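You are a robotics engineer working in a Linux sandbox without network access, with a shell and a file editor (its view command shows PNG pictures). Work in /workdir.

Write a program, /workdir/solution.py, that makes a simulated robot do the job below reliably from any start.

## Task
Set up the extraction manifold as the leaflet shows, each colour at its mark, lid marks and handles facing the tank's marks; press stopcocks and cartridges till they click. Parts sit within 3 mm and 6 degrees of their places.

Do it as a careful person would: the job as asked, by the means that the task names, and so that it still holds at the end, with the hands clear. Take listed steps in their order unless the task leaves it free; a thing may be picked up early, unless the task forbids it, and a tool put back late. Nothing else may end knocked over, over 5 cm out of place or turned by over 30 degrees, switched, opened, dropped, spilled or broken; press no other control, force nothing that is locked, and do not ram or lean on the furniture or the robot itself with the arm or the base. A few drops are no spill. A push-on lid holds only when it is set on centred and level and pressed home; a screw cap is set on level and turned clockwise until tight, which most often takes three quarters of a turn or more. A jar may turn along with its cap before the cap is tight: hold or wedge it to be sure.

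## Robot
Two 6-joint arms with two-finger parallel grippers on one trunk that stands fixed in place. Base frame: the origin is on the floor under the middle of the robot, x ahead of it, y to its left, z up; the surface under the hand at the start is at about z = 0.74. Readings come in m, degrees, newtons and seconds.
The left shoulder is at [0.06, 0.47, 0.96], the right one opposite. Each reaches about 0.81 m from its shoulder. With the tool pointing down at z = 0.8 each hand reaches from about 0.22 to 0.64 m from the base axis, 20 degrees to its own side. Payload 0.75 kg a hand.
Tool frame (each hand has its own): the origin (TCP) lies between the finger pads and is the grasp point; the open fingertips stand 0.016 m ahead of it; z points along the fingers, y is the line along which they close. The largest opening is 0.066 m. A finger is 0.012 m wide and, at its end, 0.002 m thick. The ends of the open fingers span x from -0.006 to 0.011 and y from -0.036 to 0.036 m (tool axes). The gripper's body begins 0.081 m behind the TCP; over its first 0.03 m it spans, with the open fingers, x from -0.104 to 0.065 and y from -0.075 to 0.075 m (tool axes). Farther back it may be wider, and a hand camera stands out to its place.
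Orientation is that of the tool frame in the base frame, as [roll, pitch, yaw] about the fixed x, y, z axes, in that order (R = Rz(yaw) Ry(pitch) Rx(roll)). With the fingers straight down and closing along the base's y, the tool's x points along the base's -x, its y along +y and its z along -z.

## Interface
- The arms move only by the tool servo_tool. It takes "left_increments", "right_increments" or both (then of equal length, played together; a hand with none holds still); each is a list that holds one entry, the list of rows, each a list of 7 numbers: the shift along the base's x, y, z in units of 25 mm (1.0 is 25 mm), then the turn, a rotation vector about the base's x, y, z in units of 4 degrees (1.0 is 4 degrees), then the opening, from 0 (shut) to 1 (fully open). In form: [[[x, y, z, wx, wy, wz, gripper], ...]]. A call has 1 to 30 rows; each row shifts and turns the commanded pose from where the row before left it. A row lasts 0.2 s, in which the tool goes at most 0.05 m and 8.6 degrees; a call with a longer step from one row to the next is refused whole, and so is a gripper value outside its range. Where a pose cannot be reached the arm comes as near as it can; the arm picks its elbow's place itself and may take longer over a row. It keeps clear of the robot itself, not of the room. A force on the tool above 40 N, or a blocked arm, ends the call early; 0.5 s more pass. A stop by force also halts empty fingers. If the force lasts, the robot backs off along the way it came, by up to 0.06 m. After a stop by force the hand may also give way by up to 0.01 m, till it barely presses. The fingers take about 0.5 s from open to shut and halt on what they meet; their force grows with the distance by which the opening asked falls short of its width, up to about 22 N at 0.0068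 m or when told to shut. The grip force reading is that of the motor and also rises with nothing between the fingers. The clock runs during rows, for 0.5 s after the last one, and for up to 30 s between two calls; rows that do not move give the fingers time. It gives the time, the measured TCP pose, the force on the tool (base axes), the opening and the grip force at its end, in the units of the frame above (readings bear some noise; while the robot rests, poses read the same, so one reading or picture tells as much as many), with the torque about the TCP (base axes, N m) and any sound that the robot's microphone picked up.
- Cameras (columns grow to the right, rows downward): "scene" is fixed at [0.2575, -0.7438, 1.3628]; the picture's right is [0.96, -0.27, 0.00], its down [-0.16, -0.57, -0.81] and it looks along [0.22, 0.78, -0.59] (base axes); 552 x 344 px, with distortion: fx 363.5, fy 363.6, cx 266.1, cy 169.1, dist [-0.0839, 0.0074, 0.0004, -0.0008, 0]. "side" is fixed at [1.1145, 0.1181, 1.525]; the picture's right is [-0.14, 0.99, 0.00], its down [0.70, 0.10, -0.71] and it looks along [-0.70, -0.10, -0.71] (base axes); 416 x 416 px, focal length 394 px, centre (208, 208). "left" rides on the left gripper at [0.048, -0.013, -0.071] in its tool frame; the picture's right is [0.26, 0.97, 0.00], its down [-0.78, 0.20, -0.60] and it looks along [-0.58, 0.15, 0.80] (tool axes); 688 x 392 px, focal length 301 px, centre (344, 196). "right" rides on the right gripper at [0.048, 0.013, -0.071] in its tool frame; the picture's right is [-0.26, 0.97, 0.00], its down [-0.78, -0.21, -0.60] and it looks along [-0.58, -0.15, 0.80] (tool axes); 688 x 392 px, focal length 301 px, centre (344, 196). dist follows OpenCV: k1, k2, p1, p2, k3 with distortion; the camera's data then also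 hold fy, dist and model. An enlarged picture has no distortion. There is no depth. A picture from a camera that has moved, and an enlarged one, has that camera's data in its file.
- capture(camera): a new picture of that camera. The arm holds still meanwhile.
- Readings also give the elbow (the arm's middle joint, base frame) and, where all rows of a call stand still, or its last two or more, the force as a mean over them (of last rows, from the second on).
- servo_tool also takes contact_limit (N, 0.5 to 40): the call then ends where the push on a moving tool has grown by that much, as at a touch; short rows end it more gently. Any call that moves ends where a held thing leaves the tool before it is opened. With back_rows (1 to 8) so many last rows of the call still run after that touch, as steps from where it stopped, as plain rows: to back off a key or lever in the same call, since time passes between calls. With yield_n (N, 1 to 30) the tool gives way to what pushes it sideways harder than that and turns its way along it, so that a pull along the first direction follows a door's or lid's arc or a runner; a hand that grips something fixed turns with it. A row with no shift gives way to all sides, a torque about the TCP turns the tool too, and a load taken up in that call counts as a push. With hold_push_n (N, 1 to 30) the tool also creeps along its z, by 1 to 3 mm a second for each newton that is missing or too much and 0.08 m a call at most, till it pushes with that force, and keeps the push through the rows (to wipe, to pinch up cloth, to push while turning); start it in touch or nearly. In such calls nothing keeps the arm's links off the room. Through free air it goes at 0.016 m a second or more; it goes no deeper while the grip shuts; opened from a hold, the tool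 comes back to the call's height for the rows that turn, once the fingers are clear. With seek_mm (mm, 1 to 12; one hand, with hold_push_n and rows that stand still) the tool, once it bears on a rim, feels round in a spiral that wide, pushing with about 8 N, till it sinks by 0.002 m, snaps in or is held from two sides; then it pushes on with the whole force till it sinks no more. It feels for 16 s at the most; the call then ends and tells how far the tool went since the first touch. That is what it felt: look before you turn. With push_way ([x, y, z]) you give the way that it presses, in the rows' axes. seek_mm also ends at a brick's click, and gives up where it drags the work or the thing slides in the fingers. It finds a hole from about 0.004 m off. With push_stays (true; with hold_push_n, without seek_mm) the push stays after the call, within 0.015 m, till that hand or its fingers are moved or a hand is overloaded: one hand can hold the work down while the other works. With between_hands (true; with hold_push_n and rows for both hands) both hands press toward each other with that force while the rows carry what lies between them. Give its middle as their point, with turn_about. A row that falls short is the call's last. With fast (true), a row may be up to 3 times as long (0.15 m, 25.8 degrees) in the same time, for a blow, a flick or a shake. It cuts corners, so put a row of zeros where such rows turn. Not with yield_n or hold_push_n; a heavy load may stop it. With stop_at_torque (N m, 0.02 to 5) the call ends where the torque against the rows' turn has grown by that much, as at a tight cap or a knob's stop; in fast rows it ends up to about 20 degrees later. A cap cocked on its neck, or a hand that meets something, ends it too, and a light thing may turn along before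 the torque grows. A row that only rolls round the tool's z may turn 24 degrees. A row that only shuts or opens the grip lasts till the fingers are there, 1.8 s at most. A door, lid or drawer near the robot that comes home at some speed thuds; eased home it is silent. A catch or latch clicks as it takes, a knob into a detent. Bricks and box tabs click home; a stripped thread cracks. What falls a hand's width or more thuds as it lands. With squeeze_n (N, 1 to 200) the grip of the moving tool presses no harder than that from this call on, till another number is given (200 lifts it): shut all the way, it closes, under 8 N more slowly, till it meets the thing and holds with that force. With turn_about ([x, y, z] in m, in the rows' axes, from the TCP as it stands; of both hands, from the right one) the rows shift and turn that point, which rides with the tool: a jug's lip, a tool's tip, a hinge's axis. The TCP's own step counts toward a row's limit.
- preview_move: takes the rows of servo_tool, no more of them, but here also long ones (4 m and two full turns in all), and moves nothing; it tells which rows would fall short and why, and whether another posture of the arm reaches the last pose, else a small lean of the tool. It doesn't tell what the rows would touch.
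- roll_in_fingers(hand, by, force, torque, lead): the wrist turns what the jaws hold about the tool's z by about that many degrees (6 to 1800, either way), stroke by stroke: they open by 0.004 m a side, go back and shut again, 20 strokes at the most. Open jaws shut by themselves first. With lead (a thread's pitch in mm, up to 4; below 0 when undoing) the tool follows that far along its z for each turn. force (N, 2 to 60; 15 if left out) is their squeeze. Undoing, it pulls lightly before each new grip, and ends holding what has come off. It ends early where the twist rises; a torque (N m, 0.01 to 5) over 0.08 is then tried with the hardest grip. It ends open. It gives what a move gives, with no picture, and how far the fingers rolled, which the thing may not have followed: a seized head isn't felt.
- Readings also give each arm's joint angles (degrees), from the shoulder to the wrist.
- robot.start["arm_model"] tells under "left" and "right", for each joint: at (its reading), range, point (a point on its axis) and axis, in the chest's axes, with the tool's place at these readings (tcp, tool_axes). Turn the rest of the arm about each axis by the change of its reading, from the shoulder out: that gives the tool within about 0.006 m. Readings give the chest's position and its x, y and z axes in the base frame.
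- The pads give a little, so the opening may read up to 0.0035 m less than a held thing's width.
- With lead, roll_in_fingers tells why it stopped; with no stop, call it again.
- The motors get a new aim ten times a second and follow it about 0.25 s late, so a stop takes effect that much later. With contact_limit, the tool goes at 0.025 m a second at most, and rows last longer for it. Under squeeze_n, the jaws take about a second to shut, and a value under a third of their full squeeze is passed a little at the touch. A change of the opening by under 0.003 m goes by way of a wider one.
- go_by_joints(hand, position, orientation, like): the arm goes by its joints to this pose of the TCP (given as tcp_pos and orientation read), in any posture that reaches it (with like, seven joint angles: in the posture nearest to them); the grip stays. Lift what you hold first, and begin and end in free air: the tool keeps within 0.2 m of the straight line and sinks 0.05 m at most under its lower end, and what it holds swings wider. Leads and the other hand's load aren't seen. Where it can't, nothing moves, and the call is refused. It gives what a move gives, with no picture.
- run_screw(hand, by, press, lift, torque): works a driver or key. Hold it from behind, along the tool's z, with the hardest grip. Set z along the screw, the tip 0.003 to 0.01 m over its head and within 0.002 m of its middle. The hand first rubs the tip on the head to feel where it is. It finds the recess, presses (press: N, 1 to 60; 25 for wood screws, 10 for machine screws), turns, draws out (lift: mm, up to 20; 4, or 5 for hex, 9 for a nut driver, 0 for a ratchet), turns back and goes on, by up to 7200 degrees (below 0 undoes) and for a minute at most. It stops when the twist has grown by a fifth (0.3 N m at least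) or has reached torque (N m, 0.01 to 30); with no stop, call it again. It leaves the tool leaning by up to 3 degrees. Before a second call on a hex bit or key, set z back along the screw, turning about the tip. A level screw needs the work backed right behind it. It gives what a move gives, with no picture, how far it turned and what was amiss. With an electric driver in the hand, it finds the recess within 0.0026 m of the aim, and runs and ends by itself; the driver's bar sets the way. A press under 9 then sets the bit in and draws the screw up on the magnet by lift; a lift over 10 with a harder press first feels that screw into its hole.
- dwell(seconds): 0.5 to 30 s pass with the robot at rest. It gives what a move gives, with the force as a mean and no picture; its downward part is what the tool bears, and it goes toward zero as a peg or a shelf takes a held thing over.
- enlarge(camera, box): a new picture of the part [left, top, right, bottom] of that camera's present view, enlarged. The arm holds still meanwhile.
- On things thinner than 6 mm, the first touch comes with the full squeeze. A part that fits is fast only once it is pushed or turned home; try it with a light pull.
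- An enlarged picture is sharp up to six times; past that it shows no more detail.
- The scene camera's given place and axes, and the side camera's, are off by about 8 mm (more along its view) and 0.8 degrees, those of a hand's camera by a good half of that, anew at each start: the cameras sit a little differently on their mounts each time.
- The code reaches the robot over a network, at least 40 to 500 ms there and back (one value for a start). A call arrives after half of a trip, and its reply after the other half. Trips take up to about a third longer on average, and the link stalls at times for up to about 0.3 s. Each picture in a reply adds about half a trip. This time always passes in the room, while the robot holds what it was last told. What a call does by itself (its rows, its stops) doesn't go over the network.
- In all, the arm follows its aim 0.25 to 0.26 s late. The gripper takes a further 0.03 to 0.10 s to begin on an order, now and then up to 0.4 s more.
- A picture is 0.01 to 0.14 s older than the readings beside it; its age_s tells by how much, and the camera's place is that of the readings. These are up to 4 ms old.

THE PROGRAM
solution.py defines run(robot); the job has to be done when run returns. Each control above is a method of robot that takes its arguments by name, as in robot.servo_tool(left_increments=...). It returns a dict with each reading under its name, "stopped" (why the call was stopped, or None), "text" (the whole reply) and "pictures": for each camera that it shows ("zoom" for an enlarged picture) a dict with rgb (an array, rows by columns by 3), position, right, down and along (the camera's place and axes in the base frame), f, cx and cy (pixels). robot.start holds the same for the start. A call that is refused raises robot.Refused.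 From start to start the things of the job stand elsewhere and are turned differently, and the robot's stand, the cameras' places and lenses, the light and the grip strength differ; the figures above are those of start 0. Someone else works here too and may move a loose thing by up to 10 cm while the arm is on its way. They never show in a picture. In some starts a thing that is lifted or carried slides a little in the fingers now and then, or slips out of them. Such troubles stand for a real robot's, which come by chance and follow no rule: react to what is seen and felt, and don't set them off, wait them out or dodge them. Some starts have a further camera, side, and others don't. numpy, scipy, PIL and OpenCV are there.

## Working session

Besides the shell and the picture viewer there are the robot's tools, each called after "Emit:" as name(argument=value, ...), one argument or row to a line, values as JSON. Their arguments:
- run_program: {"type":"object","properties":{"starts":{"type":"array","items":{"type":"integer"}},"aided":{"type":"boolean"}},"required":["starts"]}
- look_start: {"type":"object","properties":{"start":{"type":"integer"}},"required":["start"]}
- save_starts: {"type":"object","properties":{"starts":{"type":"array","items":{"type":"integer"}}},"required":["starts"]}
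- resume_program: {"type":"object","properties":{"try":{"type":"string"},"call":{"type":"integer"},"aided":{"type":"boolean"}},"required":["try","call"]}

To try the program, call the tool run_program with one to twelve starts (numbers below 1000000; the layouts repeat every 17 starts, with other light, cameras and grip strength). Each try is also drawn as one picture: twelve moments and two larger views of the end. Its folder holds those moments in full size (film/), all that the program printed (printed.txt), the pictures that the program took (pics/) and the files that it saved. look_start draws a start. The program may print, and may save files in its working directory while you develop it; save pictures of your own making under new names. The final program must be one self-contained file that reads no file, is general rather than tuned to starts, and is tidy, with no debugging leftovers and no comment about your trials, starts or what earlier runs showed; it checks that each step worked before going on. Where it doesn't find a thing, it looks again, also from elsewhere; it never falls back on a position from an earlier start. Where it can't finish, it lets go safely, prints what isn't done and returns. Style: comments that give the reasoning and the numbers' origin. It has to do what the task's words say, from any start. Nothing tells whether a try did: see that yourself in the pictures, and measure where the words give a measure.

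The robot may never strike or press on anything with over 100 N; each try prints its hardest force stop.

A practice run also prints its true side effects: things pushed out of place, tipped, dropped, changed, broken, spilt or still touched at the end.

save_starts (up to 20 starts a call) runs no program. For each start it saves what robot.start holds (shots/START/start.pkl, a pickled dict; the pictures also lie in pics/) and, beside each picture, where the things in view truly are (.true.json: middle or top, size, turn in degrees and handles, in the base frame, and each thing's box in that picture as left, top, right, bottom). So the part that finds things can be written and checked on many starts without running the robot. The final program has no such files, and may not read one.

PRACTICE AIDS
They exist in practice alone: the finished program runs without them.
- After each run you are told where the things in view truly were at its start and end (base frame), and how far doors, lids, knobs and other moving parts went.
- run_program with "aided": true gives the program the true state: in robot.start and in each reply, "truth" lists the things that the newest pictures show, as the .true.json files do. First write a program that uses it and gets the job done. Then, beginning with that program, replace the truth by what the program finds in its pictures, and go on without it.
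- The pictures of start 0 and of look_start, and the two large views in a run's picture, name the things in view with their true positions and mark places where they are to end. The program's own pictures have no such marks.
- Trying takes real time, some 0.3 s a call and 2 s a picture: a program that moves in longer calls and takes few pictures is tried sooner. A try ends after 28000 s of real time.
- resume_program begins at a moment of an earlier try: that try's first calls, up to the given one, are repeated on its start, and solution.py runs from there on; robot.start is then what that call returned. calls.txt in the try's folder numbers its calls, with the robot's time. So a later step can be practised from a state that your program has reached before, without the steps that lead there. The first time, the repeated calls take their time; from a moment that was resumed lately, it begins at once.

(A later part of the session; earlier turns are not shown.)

```bash
cd /workdir; ls; wc -l src/*.py; cat src/m_job.py
```

```text
__pycache__
dev
f.sh
lc.sh
lg.sh
mk.sh
mont.py
pics
pr.py
runs
shots
solution.py
src
start0
tab.py
tr.py
   114 src/a_geometry.py
   150 src/b_shapes.py
   135 src/c_models.py
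   268 src/d_vision.py
   130 src/e_kinematics.py
   239 src/f_arm.py
   238 src/g_cell.py
   347 src/h_find.py
   324 src/i_plan.py
   163 src/j_parts.py
   186 src/k_steps.py
   291 src/l_fit.py
   129 src/m_job.py
  2714 total
# ------------------------------------------------------------------------------------------
# The job.
# ------------------------------------------------------------------------------------------

class Job:
    def __init__(self, robot):
        self.cell = cell = Cell(robot)
        self.finder, self.planner = Finder(cell), Planner(cell)
        self.handler = Handler(cell, self.finder)
        self.steps = [[cell.rack], cell.tubes, [cell.lid], cell.stopcocks, cell.cartridges]  # as on the leaflet
        self.slides = []  # the poses from which the tank has been slid

    def advance(self, part):
        """Take the part one move nearer to its seat."""
        cell, handler = self.cell, self.handler
        plan = self.planner.plan(part)
        if not plan < Plan():
            self.make_way(part)
        elif plan.arm.load is not part:
            handler.pick(plan.arm, part, plan.grasp)
        elif plan.next_grasp:
            handler.hand_over(part, plan)
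        elif plan.site is not None:
            handler.lay_down(plan.arm, plan.site)
        else:
            (Plugger if part.stopcock else Fitter)(handler, self.planner, plan.arm).fit_in()
        if cell.holder(part) and not part.plugged:
            handler.sight_held(cell.holder(part), part)

    def make_way(self, part):
        cell, plan = self.cell, Plan()
        loose = not (part.plugged or cell.holder(part))
        if loose and len(self.slides) < 4:
            plan = self.planner.making_way(part, (self.slides + [cell.tank.pose])[0])
        if not plan < Plan():
            part.lost = loose  # it may lie otherwise than it seemed to
            raise Trouble(f"there is no way to take the {part.name} to its place")
        self.slides.append(cell.tank.pose)
        self.handler.slide_tank(plan)

    def put_aside(self, part):
        plan = self.planner.stopover(part)
        if not plan < Plan():
            raise Trouble(f"there is no room to lay the {part.name} down")
        self.handler.lay_down(plan.arm, plan.site)

    def secure(self, cartridge):
        """One that leans on the board near the bench's edge would roll off at a jolt: lay it down farther in."""
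        if cartridge.lost or cartridge.handled or not 5 * DEG < np.arcsin(abs(cartridge.pose[2, 2])) < 30 * DEG:
            return
        if np.abs(self.cell.bench - cartridge.middle[:2]).min() < CARTRIDGE_TOP * MM:
            with contextlib.suppress(Trouble):
                plan = self.planner.stopover(cartridge)
                if plan.cost < HOPELESS and self.handler.pick(plan.arm, cartridge, plan.grasp):
                    self.handler.sight_held(plan.arm, cartridge)
                    self.handler.lay_down(plan.arm, plan.site)
            self.recover(cartridge, give_up=True)

    def install(self, part):
        """Take the part to its seat; one that is plugged already is gripped, pressed and turned right again."""
        part.seated, troubles = False, 0
        for _ in range(16):
            try:
                self.finder.search([part, part.base])
                if part.lost or part.base.lost or part not in self.due():
                    break
                self.advance(part)
            except Trouble as trouble:
                print(f"{part.name}: {trouble}")
                troubles += 1
                self.recover(part, give_up=troubles % 3 == 0)
            if part.seated or troubles >= (4 if part.plugged else 6):
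                break
        if not part.seated:
            self.recover(part, give_up=True)
            part.seated = part.plugged

    def recover(self, part, give_up):
        for _ in range(3):
            with contextlib.suppress(Trouble):
                self.handler.get_clear()
                holder = self.cell.holder(part)
                if holder:
                    seen = any(self.handler.sight_held(arm, part) for arm in (holder, self.cell.other(holder)))
                    if give_up or not seen:
                        self.put_aside(part)
                return

    def due(self):
        """The parts still missing from the first step that is not done."""
        return next(filter(None, ([part for part in step if not part.seated] for step in self.steps)), [])

    def assemble(self):
        cell, tries = self.cell, collections.Counter()
        self.finder.survey()
        unsure = list(cell.cartridges)
        while self.due() or (unsure and cell.missing_clicks > 0):
            # A pop does not tell where it came from: then the cartridges are pressed again, one after the other.
            part = min(self.due(), key=tries.__getitem__) if self.due() else unsure.pop()
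            if tries[part] == 3:
                return
            tries[part] += 1
            if part.stopcock and not part.lost and part.corners[:, 2].min() > BENCH + BOARD_TOP * MM / 2:
                for cartridge in cell.cartridges:  # the fingers may nudge the board that the part lies on
                    self.secure(cartridge)
            self.install(part)
            if part.seated and part.stopcock and abs(part.stopcock.spin) > 4.5 * DEG:
                self.install(part.stopcock)

    def stand_back(self):
        for arm in self.cell.arms * 2:
            with contextlib.suppress(Trouble):
                if arm.load:
                    self.recover(arm.load, give_up=True)
                self.cell.park(arm)


def run(robot):
    job = Job(robot)
    try:
        job.assemble()
    except Exception as trouble:  # whatever it was, the hands are still to let go and stand clear
        print(f"Stopped: {trouble!r}")
    job.stand_back()
    undone = [f"the {part.name} is not in its place" for step in job.steps for part in step if not part.seated]
    undone += ["a stopcock or cartridge has not clicked"] * (job.cell.missing_clicks > 0)
    undone += [f"the {part.name}'s handle is askew" for part in job.cell.stopcocks
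               if part.seated and abs(part.spin) > 6 * DEG]
    print("Not done: " + "; ".join(undone) if undone else "The manifold is set up.")
```

```bash
cd /workdir; cat src/h_find.py
```

```text
# ------------------------------------------------------------------------------------------
# Finding things anywhere on the bench.
# ------------------------------------------------------------------------------------------

# From where the right hand looks round, and the left one mirrored: the fingertips' place, then
# the heading, lean and roll of the tool. They are high enough to clear all that stands on the
# bench, show it from all sides, and turn the wrist many ways, which the calibration needs.
STATIONS = [((0.22, -0.33, 1.17), 10, -8, 0), ((0.45, -0.47, 1.12), 90, -8, 0), ((0.50, -0.33, 1.06), 140, -5, 0),
            ((0.47, -0.17, 1.07), 90, 12, 0), ((0.25, -0.10, 1.12), 10, 0, 0), ((0.40, -0.25, 1.05), 15, 30, 0),
            ((0.42, -0.02, 1.06), 50, 50, 130), ((0.47, -0.22, 1.06), -85, -10, 0)]
WORKPLACE = np.array([[0.18, -0.62], [0.80, 0.62]])  # the part of the bench within the arms' reach
MAT_COLOUR = np.array([0.78, 1, 0.90])               # of the bench's mat, where white comes out white
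SPOTTED = 0.6                                        # the merit from which a fit is believed without a lead


def in_workplace(points):
    return ((points[..., :2] > WORKPLACE[0]) & (points[..., :2] < WORKPLACE[1])).all(-1)


def white_balance(pictures):
    """Gains that give the mat, which fills much of the pictures, its true colour."""
    rgb = np.concatenate([picture["rgb"][::4, ::4].reshape(-1, 3) for picture in pictures]).astype(float)
    rgb = rgb[(rgb[:, 1] > 70) & (rgb[:, 1] < 240)]
    tints, mat = rgb / rgb[:, 1:2], MAT_COLOUR
    for width in (0.14, 0.1, 0.06):
        alike = tints[np.abs(tints - mat).max(1) < width]
        mat = np.median(alike, 0) if len(alike) > 500 else mat
    return MAT_COLOUR / mat


def plate_guesses(view, plate, ground, count=4):
    """Level poses of a thing at which the four sides of its plate lie best on edges, each with its score."""
    mesh, size = 6 * MM, 224  # of a map of the bench at the plate's height
    middle, sides = plate.corners.mean(0), np.ptp(plate.corners, axis=0)[:2] / mesh
    line = (np.arange(size) - size // 2) * mesh
    centre = np.r_[WORKPLACE.mean(0), ground]
    points = centre + np.stack(np.broadcast_arrays(line, line[:, None], plate.corners[:, 2].max()), -1)
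    pixels, _ = view.project(points)
    unhidden = np.kron(view.cast(points[::2, ::2].reshape(-1, 3))[0].reshape(size // 2, -1) > 0.7, np.ones((2, 2)))
    shown = cv2.erode(np.float32(view.within(pixels) * unhidden), None, iterations=3)
    rgb = pick_pixels(view.blurred(1.5), pixels)
    slopes = 2 * np.dstack(np.gradient(rgb @ EDGE_MIX[plate.paint])[::-1])
    slopes *= (shown / np.maximum(cv2.blur(rgb.mean(2), (3, 3)), 110) / FULL_EDGE[plate.paint])[..., None]
    guesses = []
    for angle in range(0, 180, 4):
        frame, score = shift(*centre) @ turn(2, angle * DEG), np.zeros((size, size), np.float32)
        warp = cv2.getRotationMatrix2D((size // 2, size // 2), angle, 1)
        for k, (across, along) in enumerate((sides, sides[::-1])):
            rise = cv2.transform(slopes, frame[None, :2, k])
            rise = cv2.warpAffine(rise, warp, (size, size), flags=cv2.INTER_NEAREST)
            edges = sum(np.roll(cv2.dilate(np.clip(sign * rise, 0, 1), None), round(sign * across / 2), 1 - k)
                        for sign in (1, -1))
            score += cv2.boxFilter(edges, -1, (int(along), 3) if k else (3, int(along)), normalize=False)
        _, best, _, (column, row) = cv2.minMaxLoc(score)
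        guesses.append((best / 6 / sides.sum(), frame @ shift(line[column], line[row])))
    kept = []
    for score, pose in sorted(guesses, key=lambda guess: -guess[0]):
        if len(kept) < count and not any(np.less(apart(pose, other), (0.02, 14 * DEG)).all() for _, other in kept):
            kept.append((score, pose))
    return [(score, pose @ turn(2, half) @ shift(*-middle[:2])) for score, pose in kept for half in (0, np.pi)]


def mark_guesses(view, shape, ground):
    """Level poses at which two of the shape's coloured marks lie on patches of their colours, with scores."""
    marks = {solid.paint: solid.corners.mean(0) for solid in shape.solids if solid.paint in COLOURS}
    spots = {colour: view.at_height(view.patches(view.colours()[..., colour] > 0.5, 8)[0], ground + mark[2])
             for colour, mark in marks.items()}
    guesses = []
    for a, b in itertools.combinations(marks, 2):
        for p, q in itertools.product(spots[a], spots[b]):
            if abs(np.linalg.norm(q - p) / (marks[b] - marks[a])[0] - 1) < 0.15:
                pose = shift(*(p + q) / 2) @ turn(2, heading(q - p)) @ shift(*-(marks[a] + marks[b]) / 2)
                met = sum((np.linalg.norm(spots[c] - carry(pose, marks[c]), axis=1) < 8 * MM).any() for c in marks)
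                if not any(np.abs(pose - other).max() < 0.03 for _, other in guesses):
                    guesses.append((met / 3, pose))
    return guesses


def tumbled_guesses(view, thing, ground):
    """Poses, with scores, of a long thing that has fallen: it may lie on any side, or lean on something."""
    for (_, level), roll in itertools.product(plate_guesses(view, thing.plate, ground), range(0, 360, 18)):
        pose = level @ turn(0, roll * DEG)
        pose[2, 3] += ground - carry(pose, thing.shape.corners)[:, 2].min()
        middle, pixel = carry(pose, thing.shape.middle), view.project(carry(level, thing.shape.middle))[0]
        yield slide(view, thing.shape, shift(*view.at_height(pixel, middle[2]) - middle) @ pose, 30 * MM, 3 * MM)[::-1]


class Finder:
    def __init__(self, cell):
        self.cell = cell
        self.scanned = collections.deque(maxlen=8)  # the latest whole views

    @staticmethod
    def stations(arm):
        m = arm.mirror
        return [posture(inverse(arm.linkage.shoulder) @ shift(x, m * y, z) @ turn(2, m * way * DEG)
                        @ turn(1, (180 - lean) * DEG) @ turn(2, m * roll * DEG) @ inverse(FINGERTIPS))
                for (x, y, z), way, lean, roll in STATIONS]

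    def find_fingers(self, arm):
        """See where the fingertips are in the hand's camera, which sits a little differently each time."""
        arm.grip(30 * MM)
        arm.opening = WIDE_OPEN
        fingers, prior, fits = Shape(finger_solids(arm.gap, 2)), belief(10, 15, 0.3, 0.3), []
        view = self.cell.view(arm, carry(arm.hand, fingers.corners[fingers.corners[:, 2] == 0]), 14 * MM)
        view.pose, view.screens = arm.linkage.lens, []
        for depth in np.arange(-24, 25, 4) * MM:  # its place is off by about 5 mm, and by more along its view
            pose = slide(view, fingers, shift(*unit(LENS) * depth), 16 * MM, 0.5 * MM, level=False)[0]
            pose = refine(view, fingers, pose, prior, 2 * MM).pose
            fits.append(refine(view, fingers, pose, prior, 1 * MM, np.eye(4)))
        return max(fits, key=lambda fit: fit.merit)

    def look_round(self, arm):
        """Visit all stations; gives the joint angles and the picture at each."""
        shots, found, alike = [], [], []
        for joints in self.stations(arm):
            with contextlib.suppress(Trouble):
                self.cell.go(arm, joints)
                picture = arm.picture()
                shots.append((arm, arm.joints, picture))
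                # An edge behind the fingers may mislead, so they are looked at till three pictures agree.
                if len(alike) < 3 and (fit := self.find_fingers(arm)).merit > FOUND:
                    found.append(step_between(np.eye(4), fit.pose))
                    alike = max(([a for a in found if np.linalg.norm((a - b)[:3]) < 1.5 * MM] for b in found), key=len)
        if not alike:
            raise Trouble(f"the {arm.side} camera does not show the fingers")
        arm.linkage.lens = inverse(nudged(np.eye(4), np.mean(alike, 0))) @ arm.linkage.lens
        self.cell.park(arm)
        arm.gains = white_balance([picture for _, _, picture in shots])
        return shots

    def survey(self):
        """Find the large things, calibrate the arms on them, and then find the small ones."""
        cell = self.cell
        for arm in cell.arms:
            with contextlib.suppress(Trouble):
                arm.glide(shift(z=max(1.06 - arm.hand[2, 3], 0.01)) @ arm.hand, 25 * MM)
            cell.park(arm)
        self.calibrate_on([shot for arm in cell.arms for shot in self.look_round(arm)])
        self.search(cell.large + cell.small)

    def calibrate_on(self, shots):
        cell = self.cell
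        landmarks = [thing for thing in cell.large if thing is not cell.leaflet]
        # At first the cameras point some degrees off, and the pictures disagree by up to 50 mm.
        for slack, prior in ((50, belief(15, 15, 3, 3)), (15, belief(8, 6, 2, 2)), (3, belief(4, 4, 1, 1))):
            views = []
            for arm, joints, picture in shots:
                with arm.supposing(joints):
                    views.append(cell.view_of(arm, picture))
            for thing in landmarks:
                if thing.lost:
                    self.spot_large(views, thing, belief(15, 15, 4, 6))
            sightings = []
            for thing, view in itertools.product(cell.known(), views):
                fit = cell.fit(view, thing, slack * MM, prior)
                if fit.merit > FOUND and fit.count > 50:
                    sightings.append(Sighting(view.arm.linkage, view.joints, view.pose, thing, fit))
            calibrate([arm.linkage for arm in cell.arms], sightings)
            for thing in landmarks:
                seen = any(sighting.thing is thing for sighting in sightings)
                thing.lost = not seen or self.intrudes(thing, thing.pose)
        self.spot_large(views, cell.leaflet, cell.leaflet.prior)
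        self.find_bench(views)

    def find_bench(self, views):
        """The bench reaches at least as far as two pictures show its mat, or things stand on it."""
        grid = np.stack(np.meshgrid(np.arange(0.1, 0.8, 0.01), np.arange(-0.7, 0.7, 0.01), BENCH), -1)[:, :, 0]
        votes = np.zeros(grid.shape[:2], np.uint8)
        for view in views:
            pixels = view.project(grid)[0]
            rgb = pick_pixels(view.blurred(1.5), pixels)
            votes += view.within(pixels) & (np.abs(rgb / (rgb[..., 1:2] + 1) - MAT_COLOUR).max(2) < 0.09)
        points = np.vstack([grid[cv2.erode(votes, None) >= 2]] + [thing.middle for thing in self.cell.known()])
        if not len(points):
            raise Trouble("the bench is not in sight")
        self.cell.bench = np.percentile(points[:, :2], (0.5, 99.5), axis=0)

    def spot_large(self, views, thing, prior):
        cell, guesses = self.cell, []
        ground = thing.pose[2, 3] if thing.seated else BENCH + 4 * MM
        for view in views:
            cell.screen(view, thing)
            found = plate_guesses(view, thing.plate, ground) + mark_guesses(view, thing.shape, ground)
            if thing.handled and not thing.seated:
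                found += [*tumbled_guesses(view, thing, ground), *tumbled_guesses(view, thing, BENCH + TANK_RIM * MM)]
            guesses += [(score, pose, view) for score, pose in found]
        # Of the leaflet a picture seldom shows more than one corner, but that clearly.
        best, merit, evidence = (Fit(None), SPOTTED, 9) if thing is cell.leaflet else (Fit(None), FOUND, 18)
        for rank, (_, pose, view) in enumerate(sorted(guesses, key=lambda guess: -guess[0])[:32]):
            if best.count and rank >= 8 and not thing.handled:
                break
            pose = refine(cell.screen(view, thing, pose), thing.shape, pose, belief(15, 10, 6, 6), 10 * MM).pose
            level = shift(*pose[:2, 3], BENCH) @ turn(2, heading(pose[:3, 0]))
            fit = refine(view, thing.shape, pose, prior, 4 * MM, level if thing.flat else pose)
            if fit.merit > merit and fit.evidence > max(best.evidence, evidence) and self.plausible(thing, fit):
                best = fit
        if best.count:
            cell.place(thing, best.pose)

    def intrudes(self, thing, pose):
        """Whether a loose thing would be inside another there: the white ones are easily taken for each other."""
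        cell = self.cell
        solid = [(other.shape, other.pose) for other in {*cell.manifold()[1:], cell.lid, cell.leaflet} - {thing}
                 if not other.lost and thing not in cell.manifold()]
        return np.mean(Cell.room(carry(pose, thing.shape.skin)[:, None], 0, solid, bench=False) < 3 * MM) > 0.15

    def plausible(self, thing, fit):
        """A thing that may have fallen, and lie on any side, must be seen from two places."""
        cell, eye = self.cell, fit.outline.view.pose
        if thing in cell.manifold():
            return True
        if self.intrudes(thing, fit.pose):
            return False
        others = (cell.fit(view, thing, 5 * MM, belief(3, 3, 4, 2), fit.pose)
                  for view in self.scanned if apart(view.pose, eye)[0] > 0.1)
        return not thing.handled or any(min(other.merit, fit.merit) > 0.67 and other.count > 80 for other in others)

    def specks(self, view):
        """The small bright or coloured patches in the view that no known thing explains: paint and place."""
        whiteness = view.blurred(0.8).min(2)
        ground = cv2.morphologyEx(whiteness, cv2.MORPH_OPEN, np.ones((25, 25), np.uint8))
        masks = {colour: view.colours()[..., colour] > 0.5 for colour in COLOURS}
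        masks[WHITE] = whiteness > 1.15 * ground + 15
        found = [(min(area, 300) * (1 if paint == WHITE else 5), paint, point) for paint, mask in masks.items()
                 for _, area, point in self.unexplained(view, mask, paint, 80 if paint == WHITE else 15)]
        return [speck[1:] for speck in sorted(found, key=lambda speck: -speck[0])]

    def unexplained(self, view, mask, paint, least):
        """Pixel, area (mm2) and the point behind it, for each patch of the mask where that paint isn't expected."""
        self.cell.screen(view)
        eye, leaflet = view.pose[:3, 3], self.cell.leaflet
        margin = 4 * MM * np.array(list(itertools.product((0, -1, 1), repeat=2))) @ view.pose[:3, :2].T
        for pixel, count in zip(*view.patches(mask)):
            point = view.at_height(pixel, BENCH)
            area = count * (view.project(point)[1] / view.focal / MM) ** 2
            if least < area < 3000 and in_workplace(point):
                hits, paints = view.cast(point + margin)
                point = eye + (point - eye) * min(hits[0], 1)
                # The labels' letters, the gauge's brass and the leaflet's drawings have these colours too.
                motley = (WHITE in paints and area < 50) or PLAIN in paints[hits < 1] or (
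                    not leaflet.lost and Cell.room(point[None], 0, [(leaflet.shape, leaflet.pose)], False) < 1 * MM)
                if hits[0] > 0.4 and paint not in paints and not motley:
                    yield pixel, area, point

    def spot_small(self, view):
        """Try the loose parts, in all the ways they may lie, on each patch of their colour."""
        cell = self.cell
        loose = [part for part in cell.small if not part.seated and not cell.holder(part)]
        for colour in {part.colour for part in loose if part.lost}:
            for pixel, _, behind in self.unexplained(view, view.colours()[..., colour] > 0.5, colour, 4):
                grounds = [BENCH + 4 * MM] + [behind[2]] * bool(behind[2] > BENCH + 40 * MM)
                fits = [(self.try_rests(cell.screen(view, part), part, pixel, ground), part) for part in loose
                        for ground in grounds if part.colour == colour and view.within(pixel, 40)]
                fits = [(fit, part) for fit, part in fits if fit.merit > SPOTTED - 0.06 * part.overlooked]
                if fits:
                    # A tube shows only its band, and that is like a cartridge's; in a cup it is a tube.
                    fit, part = max(fits, key=lambda pair: (self.in_cup(pair[1], pair[0].pose), pair[0].evidence))
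                    if part.lost:
                        cell.place(part, self.grounded(view, part, fit.pose))
                cell.screen(view)

    def in_cup(self, part, pose):
        board = self.cell.boards[0]
        return part in self.cell.tubes and not board.lost and pose[2, 2] > 0.95 and any(
            np.linalg.norm(carry(board.pose @ cup.frame, np.zeros(3))[:2] - pose[:2, 3]) < 15 * MM
            for cup in board.shape.solids if isinstance(cup, Round))

    @staticmethod
    def try_rests(view, part, pixel, ground):
        tries = []
        for rest in part.rests:
            tint = carry(rest, part.tint)
            pose = shift(*view.at_height(pixel, ground + tint[2]) - tint) @ rest
            tries.append(slide(view, part.shape, pose, 12 * MM, 1.3 * MM))
        fits = [refine(view, part.shape, pose, belief(10, 5, 12, 15), 4 * MM)
                for pose, _ in sorted(tries, key=lambda pair: -pair[1])[:8]]
        best = max(fits, key=lambda fit: fit.evidence)
        return refine(view, part.shape, best.pose, belief(10, 5, 12, 15), 2 * MM)

    def grounded(self, view, part, pose):
        """One picture tells depth poorly: move the part along the line of sight onto what is under it."""
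        corners, eye = carry(pose, part.shape.corners), view.pose[:3, 3]
        lowest = corners[corners[:, 2].argmin()]
        ground = BENCH
        for thing in self.cell.known(self.cell.small + [self.cell.leaflet]):
            top = carry(thing.pose, thing.plate.corners)[:, 2].max()
            if (np.abs(carry(inverse(thing.pose), lowest))[:2] < thing.plate.corners.max(0)[:2]).all():
                ground = max(ground, top if top < lowest[2] + 15 * MM else 0)
        if abs(ground - lowest[2]) > 15 * MM:
            return pose
        return shift(*(eye - lowest) * (ground - lowest[2]) / (eye[2] - lowest[2])) @ pose

    def spot_at_seat(self, arm, part):
        """A part that was lost at its seat may have fallen into it, or hang on a rim."""
        cell, poses = self.cell, part.base.pose @ part.snags
        view = cell.view(arm, carry(poses, part.shape.corners).reshape(-1, 3), 15 * MM)
        fits = [cell.fit(view, part, 8 * MM, belief(6, 3, 4, 6), pose) for pose in poses]
        best = max(fits, key=lambda fit: fit.evidence)
        if best.merit > SPOTTED and best is fits[0]:
            cell.place(part, poses[0])
            part.plugged, part.seated = bool(part.stopcock), not part.stopcock
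        elif best.merit > SPOTTED:
            cell.place(part, best.pose)

    def scan(self, arm):
        """From where the arm stands, see whether the large things are still in place, and look for lost things."""
        cell = self.cell
        for part in cell.large + cell.small:
            if part.lost and part.offered and not (part.seated or part.plugged or part.base.lost):
                self.spot_at_seat(arm, part)
        view = cell.view(arm)
        self.scanned.append(view)
        for thing in cell.large:
            covered = (thing is cell.rack and thing.seated) or (thing is cell.tank and cell.lid.seated)
            if covered or cell.holder(thing):
                continue
            if not thing.lost and thing is not cell.leaflet:
                fit = cell.fit(view, thing, 8 * MM)
                if fit.count > 70 and fit.merit < 0.25:
                    cell.lose(thing)
            if thing.lost:
                self.spot_large([view], thing, thing.prior)
        enlarged = []
        for paint, point in self.specks(view) if any(part.lost for part in cell.small) else ():
            sought = any(part.lost and paint in part.shape.paints for part in cell.small)
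            near = enlarged + [part.middle for part in cell.small if not part.lost and paint in part.shape.paints]
            if sought and len(enlarged) < 8 and all(np.linalg.norm(point - other) > 20 * MM for other in near):
                enlarged.append(point)
                self.spot_small(cell.view(arm, point[None], 60 * MM))

    def search(self, things):
        """Look from where they stand and then from all stations, with the free hands, till the things are found."""
        cell = self.cell
        free = [arm for arm in cell.arms if not arm.load]
        for station, arm in itertools.product([None] + list(range(len(STATIONS))), free):
            if not any(thing.lost for thing in things):
                break
            if station is not None:
                cell.park(cell.other(arm))
                arm.opening = WIDE_OPEN
                cell.go(arm, self.stations(arm)[station])
            self.scan(arm)
        for thing in things:
            thing.overlooked += thing.lost
```

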